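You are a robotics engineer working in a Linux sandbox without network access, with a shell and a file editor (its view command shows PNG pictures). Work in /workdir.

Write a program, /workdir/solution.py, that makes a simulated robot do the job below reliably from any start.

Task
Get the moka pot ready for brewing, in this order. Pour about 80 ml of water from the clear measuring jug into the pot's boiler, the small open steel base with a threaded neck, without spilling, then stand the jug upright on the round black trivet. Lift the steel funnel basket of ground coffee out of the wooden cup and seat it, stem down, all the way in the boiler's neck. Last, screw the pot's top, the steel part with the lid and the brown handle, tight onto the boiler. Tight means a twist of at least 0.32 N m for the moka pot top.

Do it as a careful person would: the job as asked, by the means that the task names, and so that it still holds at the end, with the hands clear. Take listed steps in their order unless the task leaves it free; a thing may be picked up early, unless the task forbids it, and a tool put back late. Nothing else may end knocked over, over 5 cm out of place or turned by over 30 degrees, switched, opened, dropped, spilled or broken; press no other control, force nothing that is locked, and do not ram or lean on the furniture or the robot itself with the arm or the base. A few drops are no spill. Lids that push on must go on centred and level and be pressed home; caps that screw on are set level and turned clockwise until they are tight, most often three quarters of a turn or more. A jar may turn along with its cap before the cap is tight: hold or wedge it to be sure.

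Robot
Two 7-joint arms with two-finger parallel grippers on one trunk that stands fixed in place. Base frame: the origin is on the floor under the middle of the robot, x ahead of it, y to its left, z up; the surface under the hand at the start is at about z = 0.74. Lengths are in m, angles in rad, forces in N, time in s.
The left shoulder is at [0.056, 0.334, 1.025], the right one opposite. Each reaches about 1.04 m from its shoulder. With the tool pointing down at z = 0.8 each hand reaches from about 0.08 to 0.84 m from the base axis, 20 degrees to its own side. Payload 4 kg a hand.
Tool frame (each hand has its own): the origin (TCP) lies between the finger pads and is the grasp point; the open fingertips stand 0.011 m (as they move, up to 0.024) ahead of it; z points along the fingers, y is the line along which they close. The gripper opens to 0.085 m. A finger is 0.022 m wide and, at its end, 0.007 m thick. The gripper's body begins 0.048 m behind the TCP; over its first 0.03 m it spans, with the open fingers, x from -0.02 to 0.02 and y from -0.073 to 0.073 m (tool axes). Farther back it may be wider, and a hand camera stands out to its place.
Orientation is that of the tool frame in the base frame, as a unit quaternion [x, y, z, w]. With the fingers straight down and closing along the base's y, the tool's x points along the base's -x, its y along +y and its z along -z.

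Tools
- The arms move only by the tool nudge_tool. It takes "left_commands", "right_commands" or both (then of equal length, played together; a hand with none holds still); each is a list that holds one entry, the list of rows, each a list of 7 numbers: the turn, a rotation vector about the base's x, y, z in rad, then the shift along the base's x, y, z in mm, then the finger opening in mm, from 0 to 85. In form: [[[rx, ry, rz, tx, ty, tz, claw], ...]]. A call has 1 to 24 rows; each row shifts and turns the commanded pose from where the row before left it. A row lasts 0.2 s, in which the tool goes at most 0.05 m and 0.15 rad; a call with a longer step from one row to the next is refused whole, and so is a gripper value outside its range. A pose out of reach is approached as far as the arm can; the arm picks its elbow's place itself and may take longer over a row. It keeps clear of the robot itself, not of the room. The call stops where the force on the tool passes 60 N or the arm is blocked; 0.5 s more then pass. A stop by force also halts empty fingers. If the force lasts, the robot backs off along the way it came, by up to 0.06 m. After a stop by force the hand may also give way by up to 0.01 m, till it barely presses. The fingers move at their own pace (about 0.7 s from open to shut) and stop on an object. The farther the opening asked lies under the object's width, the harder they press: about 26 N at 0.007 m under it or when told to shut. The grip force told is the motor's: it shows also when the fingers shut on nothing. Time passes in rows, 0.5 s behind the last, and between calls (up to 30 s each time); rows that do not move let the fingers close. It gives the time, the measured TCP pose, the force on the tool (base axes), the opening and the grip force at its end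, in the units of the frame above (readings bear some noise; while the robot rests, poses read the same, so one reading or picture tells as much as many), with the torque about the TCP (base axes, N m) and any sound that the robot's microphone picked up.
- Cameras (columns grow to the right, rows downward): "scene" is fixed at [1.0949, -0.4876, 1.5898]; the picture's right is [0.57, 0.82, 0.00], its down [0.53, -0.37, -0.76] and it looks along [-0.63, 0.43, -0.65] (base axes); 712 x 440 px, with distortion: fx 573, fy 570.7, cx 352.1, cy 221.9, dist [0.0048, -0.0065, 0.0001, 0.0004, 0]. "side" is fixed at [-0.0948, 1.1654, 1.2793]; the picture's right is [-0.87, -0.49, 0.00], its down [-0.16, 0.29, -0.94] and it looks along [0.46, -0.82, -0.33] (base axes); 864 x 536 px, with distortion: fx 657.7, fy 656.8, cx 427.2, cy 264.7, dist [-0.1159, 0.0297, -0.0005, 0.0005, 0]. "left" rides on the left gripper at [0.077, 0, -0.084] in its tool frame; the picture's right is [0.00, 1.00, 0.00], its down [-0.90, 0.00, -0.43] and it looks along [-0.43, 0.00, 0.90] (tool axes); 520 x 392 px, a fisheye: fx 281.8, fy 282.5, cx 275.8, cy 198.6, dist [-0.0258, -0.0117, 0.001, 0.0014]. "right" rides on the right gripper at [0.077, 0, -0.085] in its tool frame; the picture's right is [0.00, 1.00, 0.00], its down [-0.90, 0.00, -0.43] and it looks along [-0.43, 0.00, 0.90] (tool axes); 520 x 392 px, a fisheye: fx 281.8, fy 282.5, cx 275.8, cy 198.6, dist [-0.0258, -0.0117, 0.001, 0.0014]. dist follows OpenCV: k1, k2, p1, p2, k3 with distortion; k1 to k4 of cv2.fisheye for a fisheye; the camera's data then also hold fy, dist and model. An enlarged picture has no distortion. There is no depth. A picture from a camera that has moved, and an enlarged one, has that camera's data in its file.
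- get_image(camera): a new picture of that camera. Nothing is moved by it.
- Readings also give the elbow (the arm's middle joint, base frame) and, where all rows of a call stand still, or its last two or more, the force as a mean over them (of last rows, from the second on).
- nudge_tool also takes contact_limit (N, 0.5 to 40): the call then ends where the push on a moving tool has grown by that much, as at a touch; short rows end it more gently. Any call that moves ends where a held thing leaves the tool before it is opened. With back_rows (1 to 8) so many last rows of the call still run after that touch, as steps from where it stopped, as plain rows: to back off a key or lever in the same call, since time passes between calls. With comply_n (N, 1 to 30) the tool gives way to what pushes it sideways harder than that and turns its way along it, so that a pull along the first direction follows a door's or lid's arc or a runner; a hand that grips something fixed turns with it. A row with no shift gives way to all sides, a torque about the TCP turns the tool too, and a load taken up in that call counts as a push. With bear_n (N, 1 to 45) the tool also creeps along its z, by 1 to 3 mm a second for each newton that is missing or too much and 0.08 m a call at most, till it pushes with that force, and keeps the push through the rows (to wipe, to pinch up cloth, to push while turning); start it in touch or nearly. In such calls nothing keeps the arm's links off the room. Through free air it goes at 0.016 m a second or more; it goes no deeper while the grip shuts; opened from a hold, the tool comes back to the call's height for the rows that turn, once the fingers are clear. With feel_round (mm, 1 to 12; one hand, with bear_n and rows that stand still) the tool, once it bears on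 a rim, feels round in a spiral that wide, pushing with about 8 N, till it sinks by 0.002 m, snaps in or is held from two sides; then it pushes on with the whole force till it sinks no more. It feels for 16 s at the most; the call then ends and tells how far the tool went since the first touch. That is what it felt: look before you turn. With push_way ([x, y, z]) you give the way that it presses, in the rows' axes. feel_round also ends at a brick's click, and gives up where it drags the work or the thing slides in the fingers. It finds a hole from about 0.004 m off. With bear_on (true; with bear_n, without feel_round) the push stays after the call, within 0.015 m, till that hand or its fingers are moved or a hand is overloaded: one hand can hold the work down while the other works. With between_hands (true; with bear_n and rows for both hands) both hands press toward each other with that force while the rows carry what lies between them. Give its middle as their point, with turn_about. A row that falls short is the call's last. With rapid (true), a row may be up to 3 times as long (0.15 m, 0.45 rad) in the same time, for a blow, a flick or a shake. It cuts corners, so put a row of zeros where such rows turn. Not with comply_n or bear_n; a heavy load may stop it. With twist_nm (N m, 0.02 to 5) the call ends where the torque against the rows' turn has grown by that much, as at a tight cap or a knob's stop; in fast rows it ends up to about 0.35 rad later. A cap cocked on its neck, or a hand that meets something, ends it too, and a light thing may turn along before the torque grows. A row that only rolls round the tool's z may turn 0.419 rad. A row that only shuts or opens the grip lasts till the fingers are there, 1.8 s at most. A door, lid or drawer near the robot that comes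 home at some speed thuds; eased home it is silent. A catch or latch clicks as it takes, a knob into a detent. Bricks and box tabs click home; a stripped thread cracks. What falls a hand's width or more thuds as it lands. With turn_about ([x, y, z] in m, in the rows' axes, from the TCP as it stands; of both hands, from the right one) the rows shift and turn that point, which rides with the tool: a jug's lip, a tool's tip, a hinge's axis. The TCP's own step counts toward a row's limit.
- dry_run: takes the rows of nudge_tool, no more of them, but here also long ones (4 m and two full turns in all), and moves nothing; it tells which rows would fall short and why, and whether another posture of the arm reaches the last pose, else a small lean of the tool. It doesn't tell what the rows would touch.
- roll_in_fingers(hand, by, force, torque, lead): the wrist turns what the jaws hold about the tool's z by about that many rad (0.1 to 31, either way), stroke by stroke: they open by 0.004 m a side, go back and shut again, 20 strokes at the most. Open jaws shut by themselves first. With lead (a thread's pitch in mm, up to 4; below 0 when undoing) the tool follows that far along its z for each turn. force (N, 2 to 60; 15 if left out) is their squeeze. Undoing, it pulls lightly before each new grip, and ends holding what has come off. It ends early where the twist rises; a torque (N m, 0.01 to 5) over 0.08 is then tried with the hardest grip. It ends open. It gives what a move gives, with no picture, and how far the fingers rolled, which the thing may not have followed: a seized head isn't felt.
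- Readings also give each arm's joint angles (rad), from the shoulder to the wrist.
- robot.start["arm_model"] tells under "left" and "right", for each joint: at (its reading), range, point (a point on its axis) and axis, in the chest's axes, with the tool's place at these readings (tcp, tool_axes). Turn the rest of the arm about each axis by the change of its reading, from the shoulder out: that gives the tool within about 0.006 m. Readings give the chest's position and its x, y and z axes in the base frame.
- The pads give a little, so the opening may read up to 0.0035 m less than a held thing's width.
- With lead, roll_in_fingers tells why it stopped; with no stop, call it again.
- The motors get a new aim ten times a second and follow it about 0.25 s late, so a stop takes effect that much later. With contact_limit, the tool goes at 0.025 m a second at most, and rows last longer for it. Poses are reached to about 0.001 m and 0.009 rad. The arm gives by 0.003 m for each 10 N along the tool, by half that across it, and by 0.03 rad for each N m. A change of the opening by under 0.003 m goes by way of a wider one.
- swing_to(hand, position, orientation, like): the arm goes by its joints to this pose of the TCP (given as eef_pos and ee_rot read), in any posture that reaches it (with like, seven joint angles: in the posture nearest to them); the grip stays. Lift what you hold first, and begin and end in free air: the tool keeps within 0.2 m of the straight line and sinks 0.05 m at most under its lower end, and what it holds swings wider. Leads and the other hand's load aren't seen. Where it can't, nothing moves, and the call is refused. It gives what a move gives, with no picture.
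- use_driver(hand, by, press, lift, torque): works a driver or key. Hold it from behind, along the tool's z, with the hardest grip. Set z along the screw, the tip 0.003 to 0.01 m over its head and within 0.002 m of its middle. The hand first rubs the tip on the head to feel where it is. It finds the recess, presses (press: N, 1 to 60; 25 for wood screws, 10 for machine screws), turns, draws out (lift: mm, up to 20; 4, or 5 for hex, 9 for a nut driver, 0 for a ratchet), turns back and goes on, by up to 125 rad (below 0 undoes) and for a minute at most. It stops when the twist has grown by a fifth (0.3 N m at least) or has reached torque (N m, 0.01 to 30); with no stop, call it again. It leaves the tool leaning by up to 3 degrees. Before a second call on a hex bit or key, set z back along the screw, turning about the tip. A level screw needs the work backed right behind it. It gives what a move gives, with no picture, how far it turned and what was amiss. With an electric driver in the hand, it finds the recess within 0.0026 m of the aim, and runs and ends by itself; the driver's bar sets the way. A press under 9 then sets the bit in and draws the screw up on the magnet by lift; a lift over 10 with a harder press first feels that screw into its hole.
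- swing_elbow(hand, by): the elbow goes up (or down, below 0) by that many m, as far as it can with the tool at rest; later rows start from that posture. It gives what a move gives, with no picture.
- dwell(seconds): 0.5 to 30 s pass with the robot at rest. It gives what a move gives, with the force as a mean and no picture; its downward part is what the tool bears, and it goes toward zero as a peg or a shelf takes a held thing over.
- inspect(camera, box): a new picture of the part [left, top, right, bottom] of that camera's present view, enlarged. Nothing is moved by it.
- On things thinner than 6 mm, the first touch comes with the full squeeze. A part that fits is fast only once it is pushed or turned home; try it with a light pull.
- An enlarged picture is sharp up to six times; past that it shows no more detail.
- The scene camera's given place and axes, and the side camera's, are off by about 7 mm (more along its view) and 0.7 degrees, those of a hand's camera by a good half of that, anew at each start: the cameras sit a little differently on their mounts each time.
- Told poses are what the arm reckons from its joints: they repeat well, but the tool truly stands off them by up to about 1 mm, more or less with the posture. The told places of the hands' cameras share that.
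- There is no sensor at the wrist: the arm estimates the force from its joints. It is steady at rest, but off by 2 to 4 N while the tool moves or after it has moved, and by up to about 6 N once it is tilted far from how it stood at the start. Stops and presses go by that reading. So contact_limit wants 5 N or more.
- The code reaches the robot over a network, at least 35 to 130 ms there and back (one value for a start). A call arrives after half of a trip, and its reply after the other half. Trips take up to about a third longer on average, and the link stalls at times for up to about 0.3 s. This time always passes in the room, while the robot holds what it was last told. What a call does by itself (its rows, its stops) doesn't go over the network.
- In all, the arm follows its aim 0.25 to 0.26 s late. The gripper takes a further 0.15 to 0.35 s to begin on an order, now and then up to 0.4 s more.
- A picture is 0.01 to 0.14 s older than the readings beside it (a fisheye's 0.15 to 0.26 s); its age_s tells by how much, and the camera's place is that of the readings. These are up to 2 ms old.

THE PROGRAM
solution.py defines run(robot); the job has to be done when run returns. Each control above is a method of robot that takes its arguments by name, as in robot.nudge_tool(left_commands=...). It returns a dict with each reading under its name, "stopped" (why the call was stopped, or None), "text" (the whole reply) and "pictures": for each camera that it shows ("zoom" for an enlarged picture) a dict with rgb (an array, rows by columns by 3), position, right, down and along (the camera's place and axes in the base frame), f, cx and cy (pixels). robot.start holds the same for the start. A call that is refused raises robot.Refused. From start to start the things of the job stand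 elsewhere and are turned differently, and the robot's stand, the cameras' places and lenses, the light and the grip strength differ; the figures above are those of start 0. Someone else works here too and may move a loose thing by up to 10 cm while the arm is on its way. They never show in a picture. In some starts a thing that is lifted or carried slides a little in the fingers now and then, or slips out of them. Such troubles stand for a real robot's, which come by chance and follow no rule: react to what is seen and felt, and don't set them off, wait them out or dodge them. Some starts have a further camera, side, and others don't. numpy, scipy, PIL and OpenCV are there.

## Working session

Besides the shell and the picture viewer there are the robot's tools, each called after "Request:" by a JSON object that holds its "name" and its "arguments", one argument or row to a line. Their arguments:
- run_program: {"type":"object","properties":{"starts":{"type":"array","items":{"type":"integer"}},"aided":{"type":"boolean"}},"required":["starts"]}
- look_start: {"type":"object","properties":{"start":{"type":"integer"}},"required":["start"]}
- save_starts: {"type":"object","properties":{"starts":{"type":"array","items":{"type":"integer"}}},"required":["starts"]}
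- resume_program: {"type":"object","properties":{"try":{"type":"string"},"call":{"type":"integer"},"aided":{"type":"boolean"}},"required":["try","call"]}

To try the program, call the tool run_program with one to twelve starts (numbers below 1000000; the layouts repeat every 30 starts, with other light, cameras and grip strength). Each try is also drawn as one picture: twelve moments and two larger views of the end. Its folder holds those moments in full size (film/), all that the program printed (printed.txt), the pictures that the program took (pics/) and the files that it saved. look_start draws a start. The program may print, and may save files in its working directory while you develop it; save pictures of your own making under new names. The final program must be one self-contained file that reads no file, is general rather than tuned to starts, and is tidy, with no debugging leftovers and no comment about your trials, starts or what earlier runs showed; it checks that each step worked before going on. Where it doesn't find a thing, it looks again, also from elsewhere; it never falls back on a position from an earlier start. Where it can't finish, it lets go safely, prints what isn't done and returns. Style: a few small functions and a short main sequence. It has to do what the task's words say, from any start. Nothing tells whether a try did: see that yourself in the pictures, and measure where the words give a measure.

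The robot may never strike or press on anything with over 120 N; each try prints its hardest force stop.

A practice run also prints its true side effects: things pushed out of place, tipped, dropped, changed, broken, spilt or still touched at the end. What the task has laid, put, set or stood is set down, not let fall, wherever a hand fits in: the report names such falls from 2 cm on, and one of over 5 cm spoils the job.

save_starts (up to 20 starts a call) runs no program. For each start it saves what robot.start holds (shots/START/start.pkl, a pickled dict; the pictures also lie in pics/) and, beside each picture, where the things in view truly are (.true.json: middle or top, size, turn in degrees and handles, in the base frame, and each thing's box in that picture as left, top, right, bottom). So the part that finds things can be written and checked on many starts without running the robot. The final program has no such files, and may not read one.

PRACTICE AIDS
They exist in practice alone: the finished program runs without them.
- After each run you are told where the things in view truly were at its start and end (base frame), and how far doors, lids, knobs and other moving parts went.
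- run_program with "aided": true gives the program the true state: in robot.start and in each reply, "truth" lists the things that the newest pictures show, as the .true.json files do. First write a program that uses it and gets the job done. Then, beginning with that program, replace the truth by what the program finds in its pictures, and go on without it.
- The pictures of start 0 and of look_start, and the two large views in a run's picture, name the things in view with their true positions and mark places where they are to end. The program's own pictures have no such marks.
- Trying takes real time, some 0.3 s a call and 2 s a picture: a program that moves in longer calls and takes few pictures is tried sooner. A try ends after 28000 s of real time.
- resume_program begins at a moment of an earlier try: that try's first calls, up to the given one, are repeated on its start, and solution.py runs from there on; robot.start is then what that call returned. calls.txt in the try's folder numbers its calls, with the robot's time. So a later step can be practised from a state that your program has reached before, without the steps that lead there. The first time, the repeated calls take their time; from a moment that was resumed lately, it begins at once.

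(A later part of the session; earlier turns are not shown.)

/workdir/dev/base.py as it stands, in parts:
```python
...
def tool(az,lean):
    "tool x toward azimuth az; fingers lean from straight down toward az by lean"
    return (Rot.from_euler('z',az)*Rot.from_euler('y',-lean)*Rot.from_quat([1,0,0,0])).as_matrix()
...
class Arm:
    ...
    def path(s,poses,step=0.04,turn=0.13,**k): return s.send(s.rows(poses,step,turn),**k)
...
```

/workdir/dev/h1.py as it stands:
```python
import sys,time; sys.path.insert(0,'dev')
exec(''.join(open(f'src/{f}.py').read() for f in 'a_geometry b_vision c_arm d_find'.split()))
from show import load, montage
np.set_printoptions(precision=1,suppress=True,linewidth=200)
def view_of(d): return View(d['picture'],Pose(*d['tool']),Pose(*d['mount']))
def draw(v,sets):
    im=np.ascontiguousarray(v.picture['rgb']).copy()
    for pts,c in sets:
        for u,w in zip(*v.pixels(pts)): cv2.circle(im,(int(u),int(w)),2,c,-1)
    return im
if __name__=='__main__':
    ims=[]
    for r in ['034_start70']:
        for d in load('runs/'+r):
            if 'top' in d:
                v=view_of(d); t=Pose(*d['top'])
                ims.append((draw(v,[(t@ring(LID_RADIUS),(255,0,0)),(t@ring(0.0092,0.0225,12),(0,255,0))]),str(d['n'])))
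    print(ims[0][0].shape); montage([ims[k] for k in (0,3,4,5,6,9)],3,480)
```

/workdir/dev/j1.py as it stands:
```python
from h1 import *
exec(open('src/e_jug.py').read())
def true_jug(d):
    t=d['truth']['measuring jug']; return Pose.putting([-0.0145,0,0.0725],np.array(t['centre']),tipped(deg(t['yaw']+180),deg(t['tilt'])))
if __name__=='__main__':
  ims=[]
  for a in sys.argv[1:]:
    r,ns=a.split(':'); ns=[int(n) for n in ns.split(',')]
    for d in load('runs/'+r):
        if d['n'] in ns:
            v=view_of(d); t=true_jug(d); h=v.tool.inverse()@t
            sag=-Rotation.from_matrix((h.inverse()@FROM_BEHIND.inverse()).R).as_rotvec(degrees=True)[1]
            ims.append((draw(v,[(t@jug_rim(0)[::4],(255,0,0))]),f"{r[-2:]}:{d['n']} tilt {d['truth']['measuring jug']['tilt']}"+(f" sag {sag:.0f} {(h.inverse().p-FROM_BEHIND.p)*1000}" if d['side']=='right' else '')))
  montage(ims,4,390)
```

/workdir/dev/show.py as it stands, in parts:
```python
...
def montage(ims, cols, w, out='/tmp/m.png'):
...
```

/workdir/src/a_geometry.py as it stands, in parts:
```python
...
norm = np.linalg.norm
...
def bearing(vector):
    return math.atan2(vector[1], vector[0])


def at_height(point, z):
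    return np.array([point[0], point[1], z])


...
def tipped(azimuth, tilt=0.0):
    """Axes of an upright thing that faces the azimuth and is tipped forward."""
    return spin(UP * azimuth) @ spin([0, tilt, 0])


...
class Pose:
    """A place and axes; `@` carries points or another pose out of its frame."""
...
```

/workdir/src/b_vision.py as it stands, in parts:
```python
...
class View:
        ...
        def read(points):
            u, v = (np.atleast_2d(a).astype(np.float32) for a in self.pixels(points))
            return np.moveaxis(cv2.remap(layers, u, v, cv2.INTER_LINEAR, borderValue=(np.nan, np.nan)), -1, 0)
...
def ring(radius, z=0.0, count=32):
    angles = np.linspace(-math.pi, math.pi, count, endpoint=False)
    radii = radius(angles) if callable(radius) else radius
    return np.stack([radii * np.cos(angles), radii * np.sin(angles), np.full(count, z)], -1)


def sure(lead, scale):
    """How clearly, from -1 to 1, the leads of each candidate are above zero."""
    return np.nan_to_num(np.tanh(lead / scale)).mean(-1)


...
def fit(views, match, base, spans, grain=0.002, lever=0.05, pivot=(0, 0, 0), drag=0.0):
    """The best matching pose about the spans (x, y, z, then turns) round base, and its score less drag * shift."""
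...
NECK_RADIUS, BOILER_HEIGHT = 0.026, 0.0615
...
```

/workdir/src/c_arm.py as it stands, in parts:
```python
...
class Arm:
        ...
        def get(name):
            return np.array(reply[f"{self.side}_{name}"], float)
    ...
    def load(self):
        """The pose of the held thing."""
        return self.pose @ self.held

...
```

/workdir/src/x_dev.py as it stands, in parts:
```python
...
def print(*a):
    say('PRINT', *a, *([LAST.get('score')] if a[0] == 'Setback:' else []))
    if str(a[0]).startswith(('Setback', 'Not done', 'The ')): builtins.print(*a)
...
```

```bash
cd /workdir && for s in 302 304 305 306 307 309 310 311; do echo "== $s"; grep "twist" runs/036_start$s/log.txt | awk '{printf "%s:%s ", $3, $NF} END {print ""}'; grep "  at " runs/036_start$s/log.txt | tail -1 | cut -c1-100; done; grep -v "fly\|ml " runs/036_start302/log.txt | sed -n '/^\[5[5-9]\]/,/^\[9[0-9]\]/p' | cut -c1-170 | head -20;  python dev/show.py 036_start32 4 390 190-222
```

```text
== 302
0.0:-0.07 0.4:-0.04 0.8:-0.05 1.2:-0.13 1.6:0.06 2.0:-0.16 2.4:0.05 2.8:-0.12 3.2:0.16 3.6:0.04 4.0:-0.02 4.4:-0.18 4.8:-0.21 5.2:-0.01 5.6:-0.02 6.0:0.21 6.4:0.17 6.8:0.37 7.2:0.55 
[263]   at [ 9.9 19.8 72.1] [-1. -2.  0.] [0.06 0.26 0.08] 0.0804
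== 304
0.0:-0.02 0.4:0.21 0.8:0.13 1.2:0.22 1.6:0.17 2.0:0.19 2.4:0.11 2.8:0.1 3.2:0.28 3.6:0.12 4.0:0.1 4.4:0.09 4.8:0.18 5.2:0.19 5.6:0.19 6.0:0.13 6.4:0.57 6.8:0.55 
[220]   at [-0.4  0.4 81.4] [ 0.  1. -2.] [0.04 0.16 0.17] 0.0799
== 305
0.0:0.11 0.4:0.04 0.8:0.08 1.2:-0.02 1.6:0.04 2.0:0.17 2.4:0.16 2.8:0.02 3.2:0.06 3.6:0.11 4.0:-0.07 4.4:0.07 4.8:0.07 5.2:0.1 5.6:0.08 6.0:0.34 6.4:0.45 6.8:0.68 
[245]   at [ 0.2  0.  81.9] [-4. -3.  9.] [ 0.22 -0.06  0.06] 0.0804
== 306
0.0:-0.07 0.4:-0.11 0.8:-0.08 1.2:0.02 1.6:-0.01 2.0:-0.02 2.4:-0.01 2.8:0.08 3.2:-0.01 3.6:0.06 4.0:0.0 4.4:0.03 4.8:0.08 5.2:-0.16 5.6:-0.01 6.0:0.26 6.4:0.37 6.8:0.4 7.2:0.47 
[288]   at [ 0.3 -0.2 81.6] [-0.  2.  1.] [-0.15 -0.04 -0.13] 0.0797
== 307
0.0:0.02 0.4:-0.03 0.8:-0.04 1.2:-0.05 1.6:0.11 2.0:0.16 2.4:0.08 2.8:0.05 3.2:-0.01 3.6:-0.1 4.0:0.05 4.4:0.07 4.8:0.11 5.2:0.03 5.6:0.1 6.0:0.41 6.4:0.59 
[204]   at [ 0.6  0.1 81.9] [-2. -2.  9.] [-0.02 -0.02  0.02] 0.0802
== 309
0.0:0.05 0.4:-0.07 0.8:0.03 1.2:0.07 1.6:0.06 2.0:-0.03 2.4:0.02 2.8:0.02 3.2:-0.16 3.6:-0.18 4.0:0.06 4.4:-0.11 4.8:-0.01 5.2:0.05 5.6:-0.01 6.0:0.37 6.4:0.58 6.8:0.58 
[214]   at [ 0.3 -0.3 82.3] [-3. -2. 10.] [-0.14 -0.02 -0.05] 0.0804
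== 310
0.0:0.08 0.4:0.03 0.8:0.02 1.2:0.1 1.6:-0.01 2.0:0.18 2.4:-0.01 2.8:0.08 3.2:0.04 3.6:-0.01 4.0:0.02 4.4:0.06 4.8:0.04 5.2:0.03 5.6:0.16 6.0:0.32 6.4:0.54 6.8:0.56 
[201]   at [ 0.2  0.4 83.2] [-0.  0. -3.] [-0.08 -0.04  0.07] 0.0803
== 311
0.0:-0.24 0.4:-0.25 0.8:-0.23 1.2:-0.26 1.6:-0.28 2.0:-0.29 2.4:-0.25 2.8:-0.32 3.2:-0.35 3.6:-0.12 4.0:-0.3 4.4:-0.13 4.8:-0.21 5.2:-0.35 5.6:-0.1 6.0:0.14 6.4:0.21 6.8:0.28 7.2:0.29 7.6:0.33 8.0:0.3 8.4:0.19 8.8:0.26 9.2:0.4 9.6:0.41 10.0:0.03 10.4:0.3 10.8:0.23 11.2:0.19 11.6:0.21 12.0:0.21 12.4:0.3 12.8:0.28 13.2:0.24 13.6:0.25 14.0:0.31 14.4:0.19 14.8:0.37 15.2:0.46 15.6:0.29 
[206]   at [ 2.1  0.1 81.8] [-0.  0. -2.] [-0.04 -0.25 -0.06] 0.0805
[56] ==== step True clock 122.6 wall 149
[58] confirm r jug True [0.32, 0.25, 0.64] err [ 0.3  2.  -5.9] -41 [ 0.459 -0.144]
[62] PRINT Setback: the jug is not in the fingers None
[70] confirm r jug True [0.63, 0.67, 0.8] err [ 0.5  2.2 -2.7] 8 [ 0.459 -0.144]
[74] confirm r jug True [0.32, 0.12, 0.93] err [-0.2  2.2 -2.8] 8 [ 0.459 -0.144]
[86] confirm r jug True [0.48, 0.49, 0.74] err [-0.5  0.8 -1.8] 108 [ 0.46  -0.144]
[91] jug in hand NEW 0 [0.63] sag 7.6 [-2.6  0.5 -0.9] tilt 37.4 true 38 lip err [-0.1  2.1 -1.3] used [-0.1  2.1 -1.3]
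13
```

View /tmp/m.png

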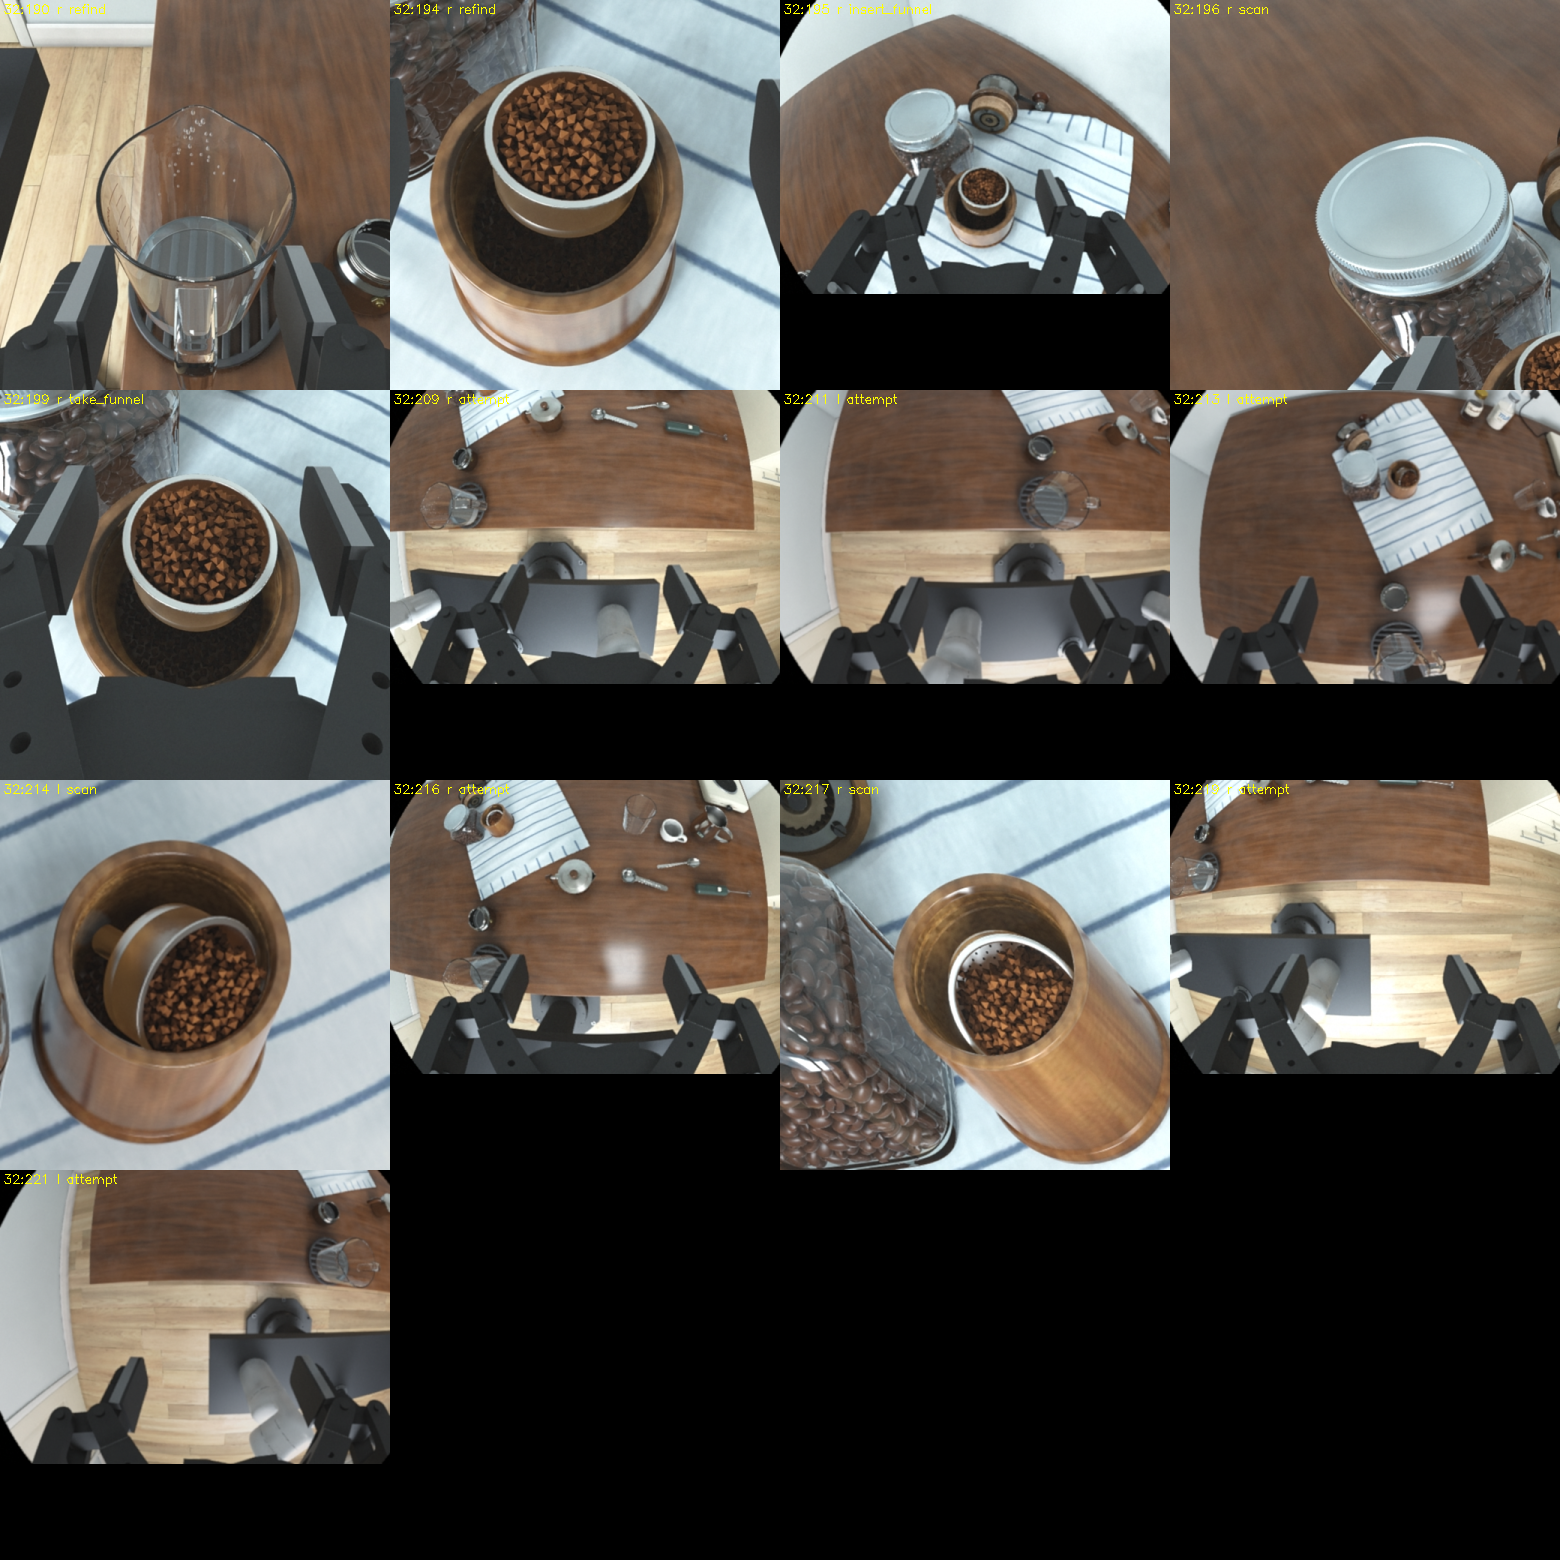

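```bash
cd /workdir && grep -v "ml \|hand same" runs/036_start306/log.txt | sed -n '/^\[14[6-9]\]/,/^\[21[0-9]\]/p' | cut -c1-190 | head -30; grep -v "ml \|hand same" runs/036_start308/log.txt | sed -n '/^\[14[3-9]\]/,/^\[19[0-9]\]/p' | cut -c1-190 | head -24; python - <<'EOF'
import sys; sys.path.insert(0,'dev')
from j1 import *
ims=[]
for r,ns in (('302',(58,70)),('306',(153,156,163,165,169,257)),('308',(150,151,210,214,209)),('305',(214,190))):
    for d in load('runs/036_start'+r):
        if d['n'] in ns: ims.append((d['picture']['rgb'],f"{r}:{d['n']} {d['side']} {d['tag'][-2]}"))
montage(ims,4,390)
EOF
```

```text
[146] carry r [0.927 0.   ] [ 0.422 -0.334  0.931] strain 0.86 [-0.5  0.7  0.   1.7 -0.7  1.5  2.6] [-0.8  0.7 -0.4  1.7 -0.5  1.4  2.4] t 215.1
[147] jug in hand NEW 0 [0.54] sag 10.7 [-0.4  2.   0.1] tilt 31.5 true 31 lip err [ 1.5 -1.4  0.8] used [ 1.5 -1.4  0.8]
[148] confirm l trivet True [0.81] err [-1.6  3.4  0. ] 0 [0.416 0.173]
[151] carry r [0.981 0.25 ] [0.431 0.156 0.947] strain 0.75 [ 0.5  1.   0.   1.  -0.9  1.5  2.1] [ 0.3  1.  -0.6  1.  -0.5  1.3  1.9] t 223.6
[152] sure trivet 0.42 [0.  3.3 0. ]
[153] PRINT Setback: the jug has slid far in the fingers [0.54]
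[159] carry r [0.984 0.   ] [0.325 0.263 0.934] strain 0.73 [ 0.7  1.1  0.   1.2 -1.2  1.4  2.2] [ 0.5  1.1 -0.3  1.2 -1.   1.3  2.2] t 232.0
[163] MOVED moka pot top [0.58, -0.131, 0.787] -90.0 [0.591, -0.157, 0.787] -108.0 0
[166] fly l [] [0.36 0.6  1.18] strain 0.77 [ 1.   0.1  0.   1.4  0.4  1.6 -1.3] [ 1.   0.1 -0.   1.4  0.4  1.6 -1.4] t 246.9
[169] fly r [] [0.381 0.208 0.98 ] strain 0.72 [ 0.6  0.9  0.   1.1 -1.   1.5  2. ] [ 0.6  0.9 -0.1  1.1 -0.9  1.4  2. ] t 251.2
[170] confirm r jug True [0.4, 0.37, 0.4] err [-0.  -0.8 -1. ] -165 [0.307 0.281]
[170] PRINT Setback: the jug's handle is out of reach None
[175] fly l [] [0.36 0.6  1.18] strain 0.77 [ 1.   0.1  0.   1.4  0.4  1.6 -1.3] [ 1.   0.1 -0.   1.4  0.4  1.6 -1.4] t 256.5
[177] fly r [] [0.282 0.274 1.046] strain 1.07 [ 1.2  1.1  0.   0.  -0.1  2.1  2.2] [ 1.2  1.1 -0.5  0.   0.4  2.1  2.2] t 263.2
[178] confirm r jug True [0.55, 0.47, 0.77] err [ 1.5 -0.  -3.4] 135 [0.308 0.282]
[180] fly r [] [0.371 0.219 0.921] strain 0.85 [1.2 1.  0.  0.7 0.2 1.5 1.2] [ 1.1  1.  -0.3  0.7  0.5  1.6  1.1] t 267.6
[188] fly r [] [0.326 0.185 0.976] strain 0.73 [ 0.7  0.5  0.   1.9 -1.5  0.8  2.2] [ 0.7  0.5 -0.1  1.9 -1.5  0.8  2.2] t 288.6
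[189] confirm r jug True [0.6, 0.72, 0.81] err [-1.  -0.6 -0.4] 99 [0.307 0.283]
[198] carry r [1.012 0.   ] [ 0.424 -0.335  0.933] strain 0.83 [-0.5  0.6  0.   1.8 -0.6  1.4  2.5] [-0.1  0.7  0.7  1.8 -0.8  1.6  2.8] t 311.2
[199] jug in hand NEW 0 [0.64] sag 4.0 [-3.3  0.1  2.5] tilt 34.2 true 35 lip err [-0.8  3.  -2.3] used [-0.8  3.  -2.3]
[200] confirm l trivet True [0.8] err [-1.7  3.4  0. ] 0 [0.416 0.173]
[203] carry r [1.012 0.   ] [0.416 0.15  0.951] strain 0.67 [ 0.6  0.6  0.   1.8 -1.4  0.7  2.1] [ 0.9  0.6  0.4  1.9 -1.5  0.9  2.1] t 319.4
[204] sure trivet 0.51 [-0.9  2.1  0. ]
[205] jug in hand NEW 0 [0.79] sag 12.0 [ 1.9 -0.4  0.5] tilt 38.1 true 38 lip err [-0.2 -1.6  1.5] used [-0.2 -1.6  1.5]
[211] confirm r jug True [0.56, 0.78, 0.78] err [-0.2  1.4 -0.8] 90 [0.417 0.175]
[144] carry r [0.931 0.   ] [ 0.351 -0.281  0.934] strain 0.91 [-0.6  0.7  0.   2.  -0.7  1.4  2.8] [-0.7  0.7 -0.2  2.  -0.6  1.4  2.7] t 213.0
[146] confirm l trivet True [0.81] err [0.6 1.4 0. ] 0 [0.353 0.291]
[150] carry r [ 0.958 -0.12 ] [0.355 0.28  0.948] strain 0.78 [ 0.8  0.7  0.   1.8 -1.8  0.7  2.4] [ 0.6  0.7 -0.3  1.8 -1.8  0.6  2.5] t 223.0
[151] PRINT Setback: the trivet seems to have been moved [0.39]
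[156] carry r [0.957 0.   ] [0.355 0.458 0.932] strain 0.68 [ 1.   1.   0.   1.2 -1.7  0.6  2.1] [ 0.9  1.  -0.3  1.2 -1.6  0.4  2.1] t 229.5
[163] fly l [] [0.36 0.6  1.18] strain 0.77 [ 1.   0.1  0.   1.4  0.4  1.6 -1.3] [ 1.   0.1 -0.   1.4  0.4  1.6 -1.4] t 244.9
[166] fly r [] [0.364 0.38  0.98 ] strain 0.58 [ 0.9  0.8  0.   1.3 -1.3  0.6  1.7] [ 0.9  0.8 -0.1  1.4 -1.2  0.5  1.7] t 251.7
[167] confirm r jug True [0.67, 0.72, 0.81] err [-1.1 -0.4  1.6] 95 [0.353 0.482]
[172] jug in hand NEW 0 [0.77] sag 9.3 [-0.3  1.   0.8] tilt 39.4 true 40 lip err [-0.1 -0.2  3.2] used [-0.1 -0.2  3.2]
[175] carry r [0.959 0.12 ] [ 0.351 -0.279  0.934] strain 0.89 [-0.5  0.6  0.   2.  -0.7  1.3  2.7] [-0.3  0.6  0.3  2.  -0.8  1.4  2.8] t 274.1
[177] confirm l trivet True [0.81] err [1.  1.3 0. ] 0 [0.353 0.291]
[180] carry r [ 0.958 -0.12 ] [0.354 0.269 0.948] strain 0.7 [ 0.8  0.7  0.   1.7 -1.6  0.6  2.1] [ 0.7  0.7 -0.1  1.7 -1.6  0.6  2.2] t 282.6
[181] sure trivet 0.34 [0.  0.6 0. ]
[188] confirm r jug True [0.41, 0.59, 0.74] err [ 0.4 -0.2  1.1] 92 [0.352 0.292]
[188] ==== step True clock 297.1 wall 1385
[191] fly r [] [0.722 0.115 0.927] strain 0.44 [ 0.4  0.9  0.   1.4  1.3 -0.5 -1. ] [ 0.3  0.9 -0.1  1.4  1.4 -0.4 -1. ] t 310.8
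```

View /tmp/m.png

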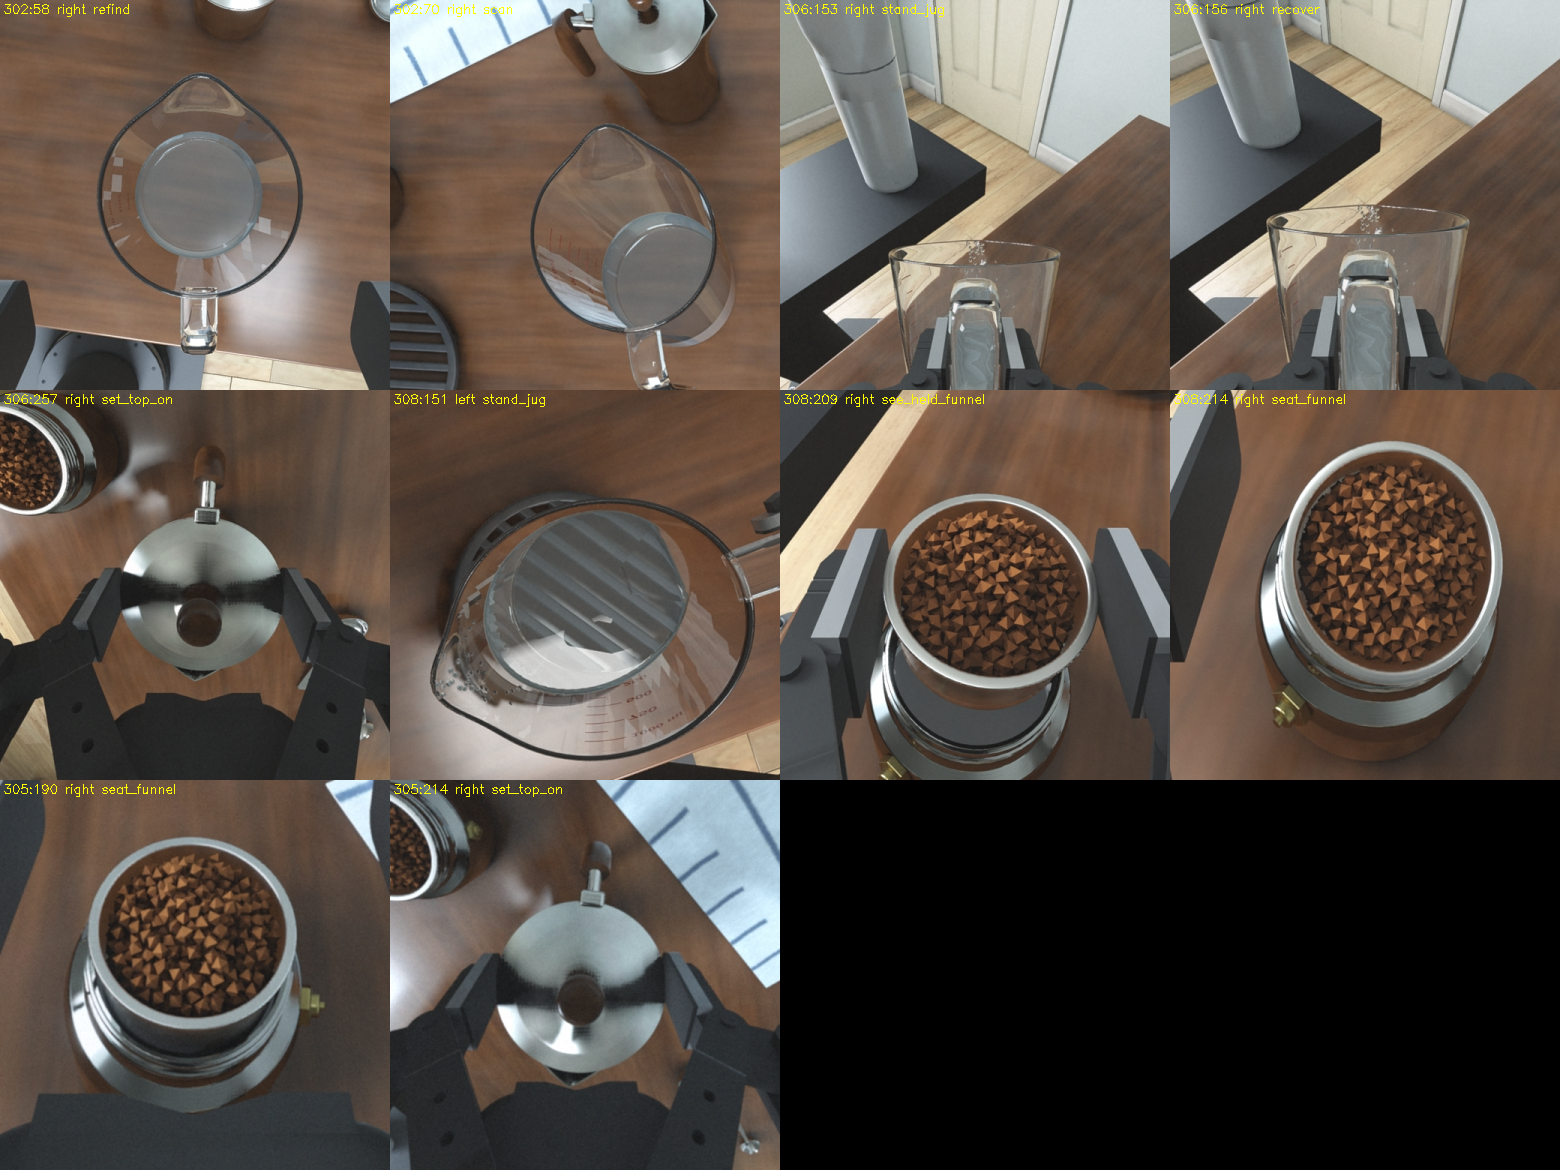

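```bash
cd /workdir && cat > dev/f1.py <<'EOF'
from h1 import *
import glob,re
exec(open('src/e_jug.py').read()); exec(open('src/f_pot.py').read())
np.set_printoptions(precision=1)
ims=[]
for r in sorted(glob.glob('runs/036*'))+['runs/035_start47']:
    D=load(r); neck=None
    for d in D:
        if d.get('tag',[''])[-2:]==['refind','confirm'] or ('confirm' in d.get('tag',[]) and d['side']=='right'): last=d
        if 'see_held_funnel' in d.get('tag',[]):
            v=view_of(d); tn=at_height(d['truth']['moka boiler neck']['top'],0.8015)
            f=v.tool@Pose(*d['held'])
            if norm((f.p-tn)[:2])>0.01: continue
            lv=view_of(last); old,s0=fit([lv],match_boiler,Pose(tn),[0.02,0.02,0,0,0,0])
            fs,s1=fit([v],match_funnel,f,[0.003,0.003,0.003,0.1,0.1,0],0.001,0.02)
            az=bearing(v.tool.R[:,2]); B=Pose(old.p,tipped(az))
            def arc(see,grain):
                sel=ring(1.0,0,64)[:,0]<-0.35
                return sure(see(ring(NECK_RADIUS+grain,0,64)[sel])[0]-see(ring(NECK_RADIUS-grain,0,64)[sel])[0],0.9)
            n,s2=fit([v],arc,B,[0.003,0.003,0,0,0,0],0.001)
            print(r[-8:],d['n'],'h %.0f'%((f.p-tn)[2]*1000),'old-true',(old.p-tn)@B.R*1000,'near-old',(n.p-old.p)@B.R*1000,'%.2f'%s2,'funnel-near',(fs@[0,0,-0.021]-n.p)@B.R*1000,'tilt',fs.R[:,2]@B.R*57.3)
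            ims.append((draw(v,[(n@ring(NECK_RADIUS,0,48),(255,0,0)),(fs@ring(0.0248,-0.021,48),(0,255,0))]),r[-3:]+':'+str(d['n'])))
montage(ims[:6],3,520)
EOF
python dev/f1.py
```

```text
start302 194 h 42 old-true [2.2 0.6 0. ] near-old [-1.2  0.6  0. ] 0.63 funnel-near [-0.1 -0.4 20.1] tilt [-0.3 -2.5 57.2]
start304 181 h 42 old-true [0.1 1.6 0. ] near-old [-1.4 -0.9  0. ] 0.65 funnel-near [ 1.3  0.9 21.4] tilt [ 0.5 -0.3 57.3]
start304 186 h 75 old-true [1.8 0.2 0. ] near-old [-2.   0.9  0. ] 0.45 funnel-near [-1.3  0.9 55.6] tilt [ 9.  -3.5 56.5]
start304 193 h 42 old-true [0.4 1.7 0. ] near-old [-2.  -0.6  0. ] 0.49 funnel-near [ 2.2 -0.3 20.5] tilt [-0.1 -0.2 57.3]
start305 185 h 42 old-true [-1.1 -2.   0. ] near-old [-0.5  0.1  0. ] 0.53 funnel-near [ 0.3 -0.4 20.5] tilt [-0.3  0.2 57.3]
start306 232 h 42 old-true [0.2 0.4 0. ] near-old [-1.5  0.1  0. ] 0.61 funnel-near [ 1.3 -0.8 21.1] tilt [-0.2  0.2 57.3]
start307 179 h 42 old-true [-0.1 -0.9  0. ] near-old [-1.6  0.1  0. ] 0.61 funnel-near [ 2.2  0.1 21. ] tilt [-0.4  0.1 57.3]
start308 209 h 42 old-true [ 1.5 -0.2  0. ] near-old [-3.6 -0.1  0. ] 0.58 funnel-near [ 3.9 -0.2 21.2] tilt [-0.5  0.1 57.3]
start309 189 h 42 old-true [0.8 0.3 0. ] near-old [-0.6 -0.4  0. ] 0.65 funnel-near [ 0.2 -0.4 20.6] tilt [-0.5 -0.3 57.3]
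start310 176 h 42 old-true [-0.1  0.2  0. ] near-old [-1.   0.4  0. ] 0.65 funnel-near [ 0.6 -1.  21. ] tilt [ 0.4  0.4 57.3]
start311 179 h 42 old-true [-0.5  0.2  0. ] near-old [-1.6 -0.6  0. ] 0.59 funnel-near [ 2.4  0.3 20.5] tilt [-0.1  0.2 57.3]
_start47 227 h 42 old-true [-0.6 -1.   0. ] near-old [-0.7 -0.   0. ] 0.63 funnel-near [-0.1  0.4 20.4] tilt [-1.1 -3.  57.2]
```

View /tmp/m.png

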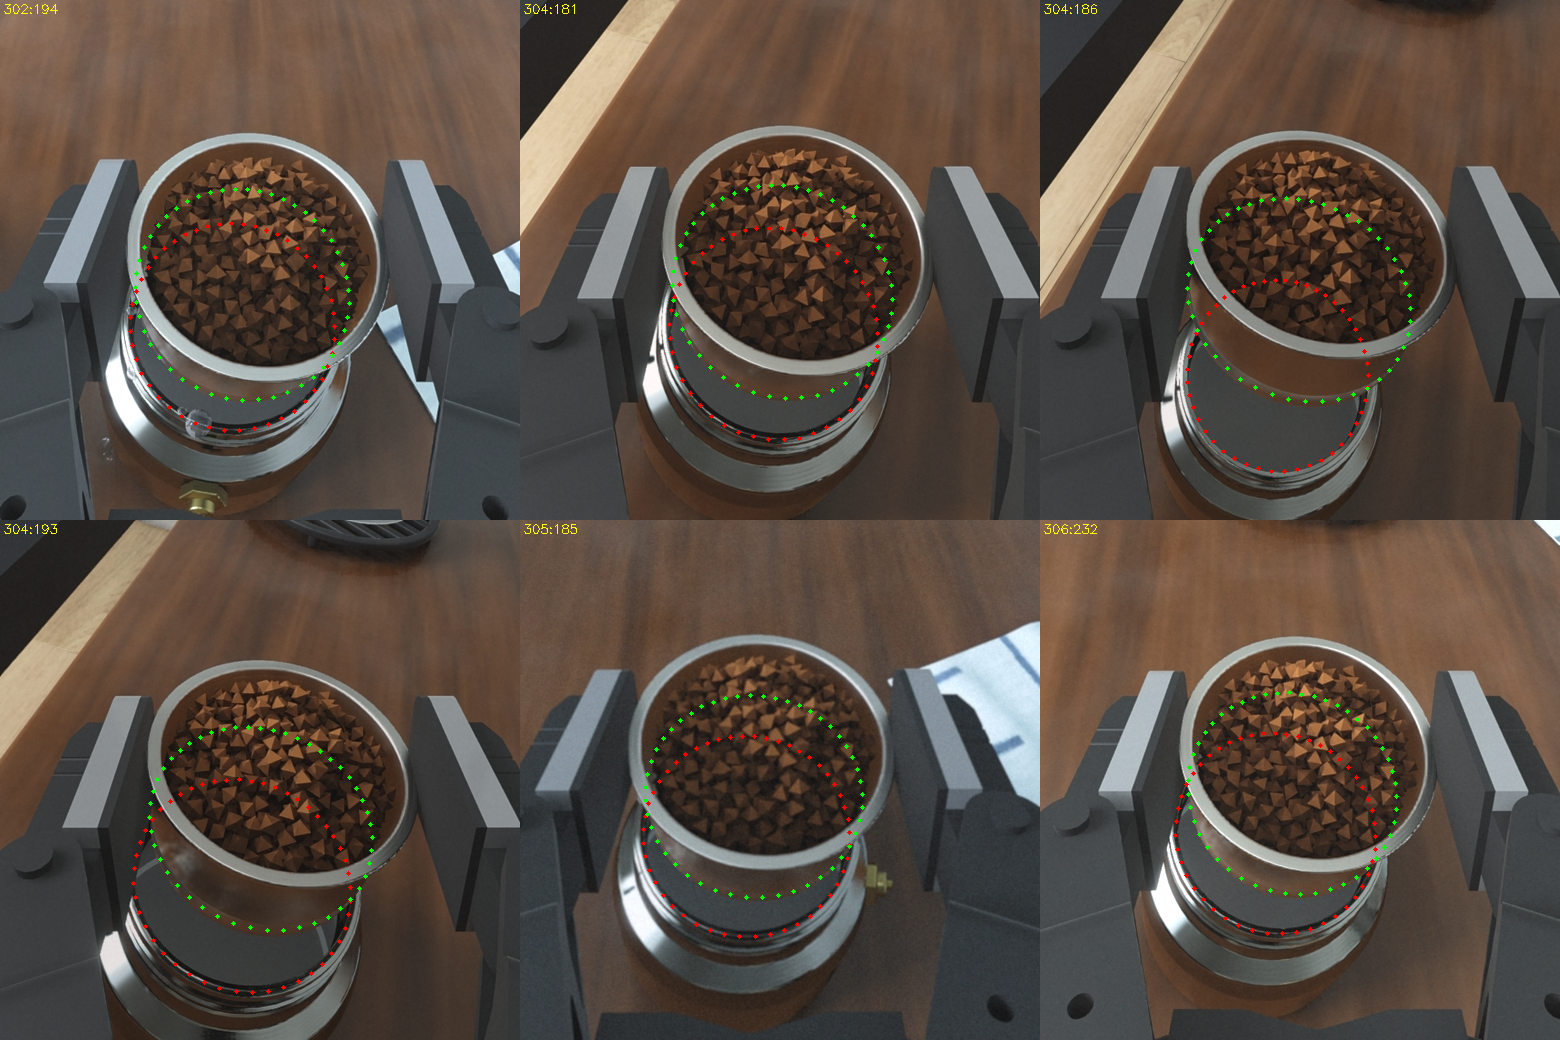

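```bash
cd /workdir; ls; wc -l src/*.py; cat build.sh; cat src/a_geometry.py
```

```text
__pycache__
build.sh
dev
pics
runs
shots
solution.py
src
src_v1
src_v2
start0
   82 src/a_geometry.py
  212 src/b_vision.py
  227 src/c_arm.py
  172 src/d_find.py
  242 src/e_jug.py
  349 src/f_pot.py
   93 src/x_dev.py
 1377 total
#!/bin/sh
cd /workdir; cat src/a_geometry.py src/b_vision.py src/c_arm.py src/d_find.py src/e_jug.py src/f_pot.py > solution.py
[ "$1" = final ] || cat src/x_dev.py >> solution.py
python -m pyflakes solution.py 2>/dev/null; python -m py_compile solution.py
import math
from collections import namedtuple

import cv2
import numpy as np
from scipy.optimize import least_squares
from scipy.spatial.transform import Rotation

UP = np.array([0.0, 0.0, 1.0])
deg = math.radians
norm = np.linalg.norm


class Setback(Exception):
    """A step did not work out."""


# ---------------------------------------------------------------- geometry

def spin(vector):
    return Rotation.from_rotvec(vector).as_matrix()


def wrap(angle):
    return (angle + math.pi) % math.tau - math.pi


def heading(azimuth):
    return np.array([math.cos(azimuth), math.sin(azimuth), 0.0])


def bearing(vector):
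    return math.atan2(vector[1], vector[0])


def at_height(point, z):
    return np.array([point[0], point[1], z])


def nearby(*distances):
    """Level shifts: none, and by each distance in eight ways."""
    return [np.zeros(3)] + [far * heading(way * math.pi / 4) for far in distances for way in range(8)]


def tipped(azimuth, tilt=0.0):
    """Axes of an upright thing that faces the azimuth and is tipped forward."""
    return spin(UP * azimuth) @ spin([0, tilt, 0])


def pointing(azimuth, lean=0.0):
    """Tool axes: camera side toward the azimuth, fingers leaning that way from straight down."""
    return tipped(azimuth, -lean) @ np.diag([1.0, -1.0, -1.0])


class Pose:
    """A place and axes; `@` carries points or another pose out of its frame."""

    def __init__(self, p=(0, 0, 0), R=np.eye(3)):
        self.p, self.R = np.array(p, float), np.array(R, float)

    def __matmul__(self, other):
        if isinstance(other, Pose):
            return Pose(self @ other.p, self.R @ other.R)
        return np.asarray(other, float) @ self.R.T + self.p

    def __add__(self, shift):
        return Pose(self.p + shift, self.R)

    def tilt(self):
        return math.acos(np.clip(self.R[2, 2], -1, 1))

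    def upright(self, place):
        """An upright pose at the place that faces the same way."""
        return Pose(place, tipped(bearing(self.R[:, 0])))

    def inverse(self):
        return Pose(-self.p @ self.R, self.R.T)

    @staticmethod
    def putting(own_point, place, R):
        """The pose with axes R that has its own point at the place."""
        return Pose(place - R @ np.asarray(own_point, float), R)
```

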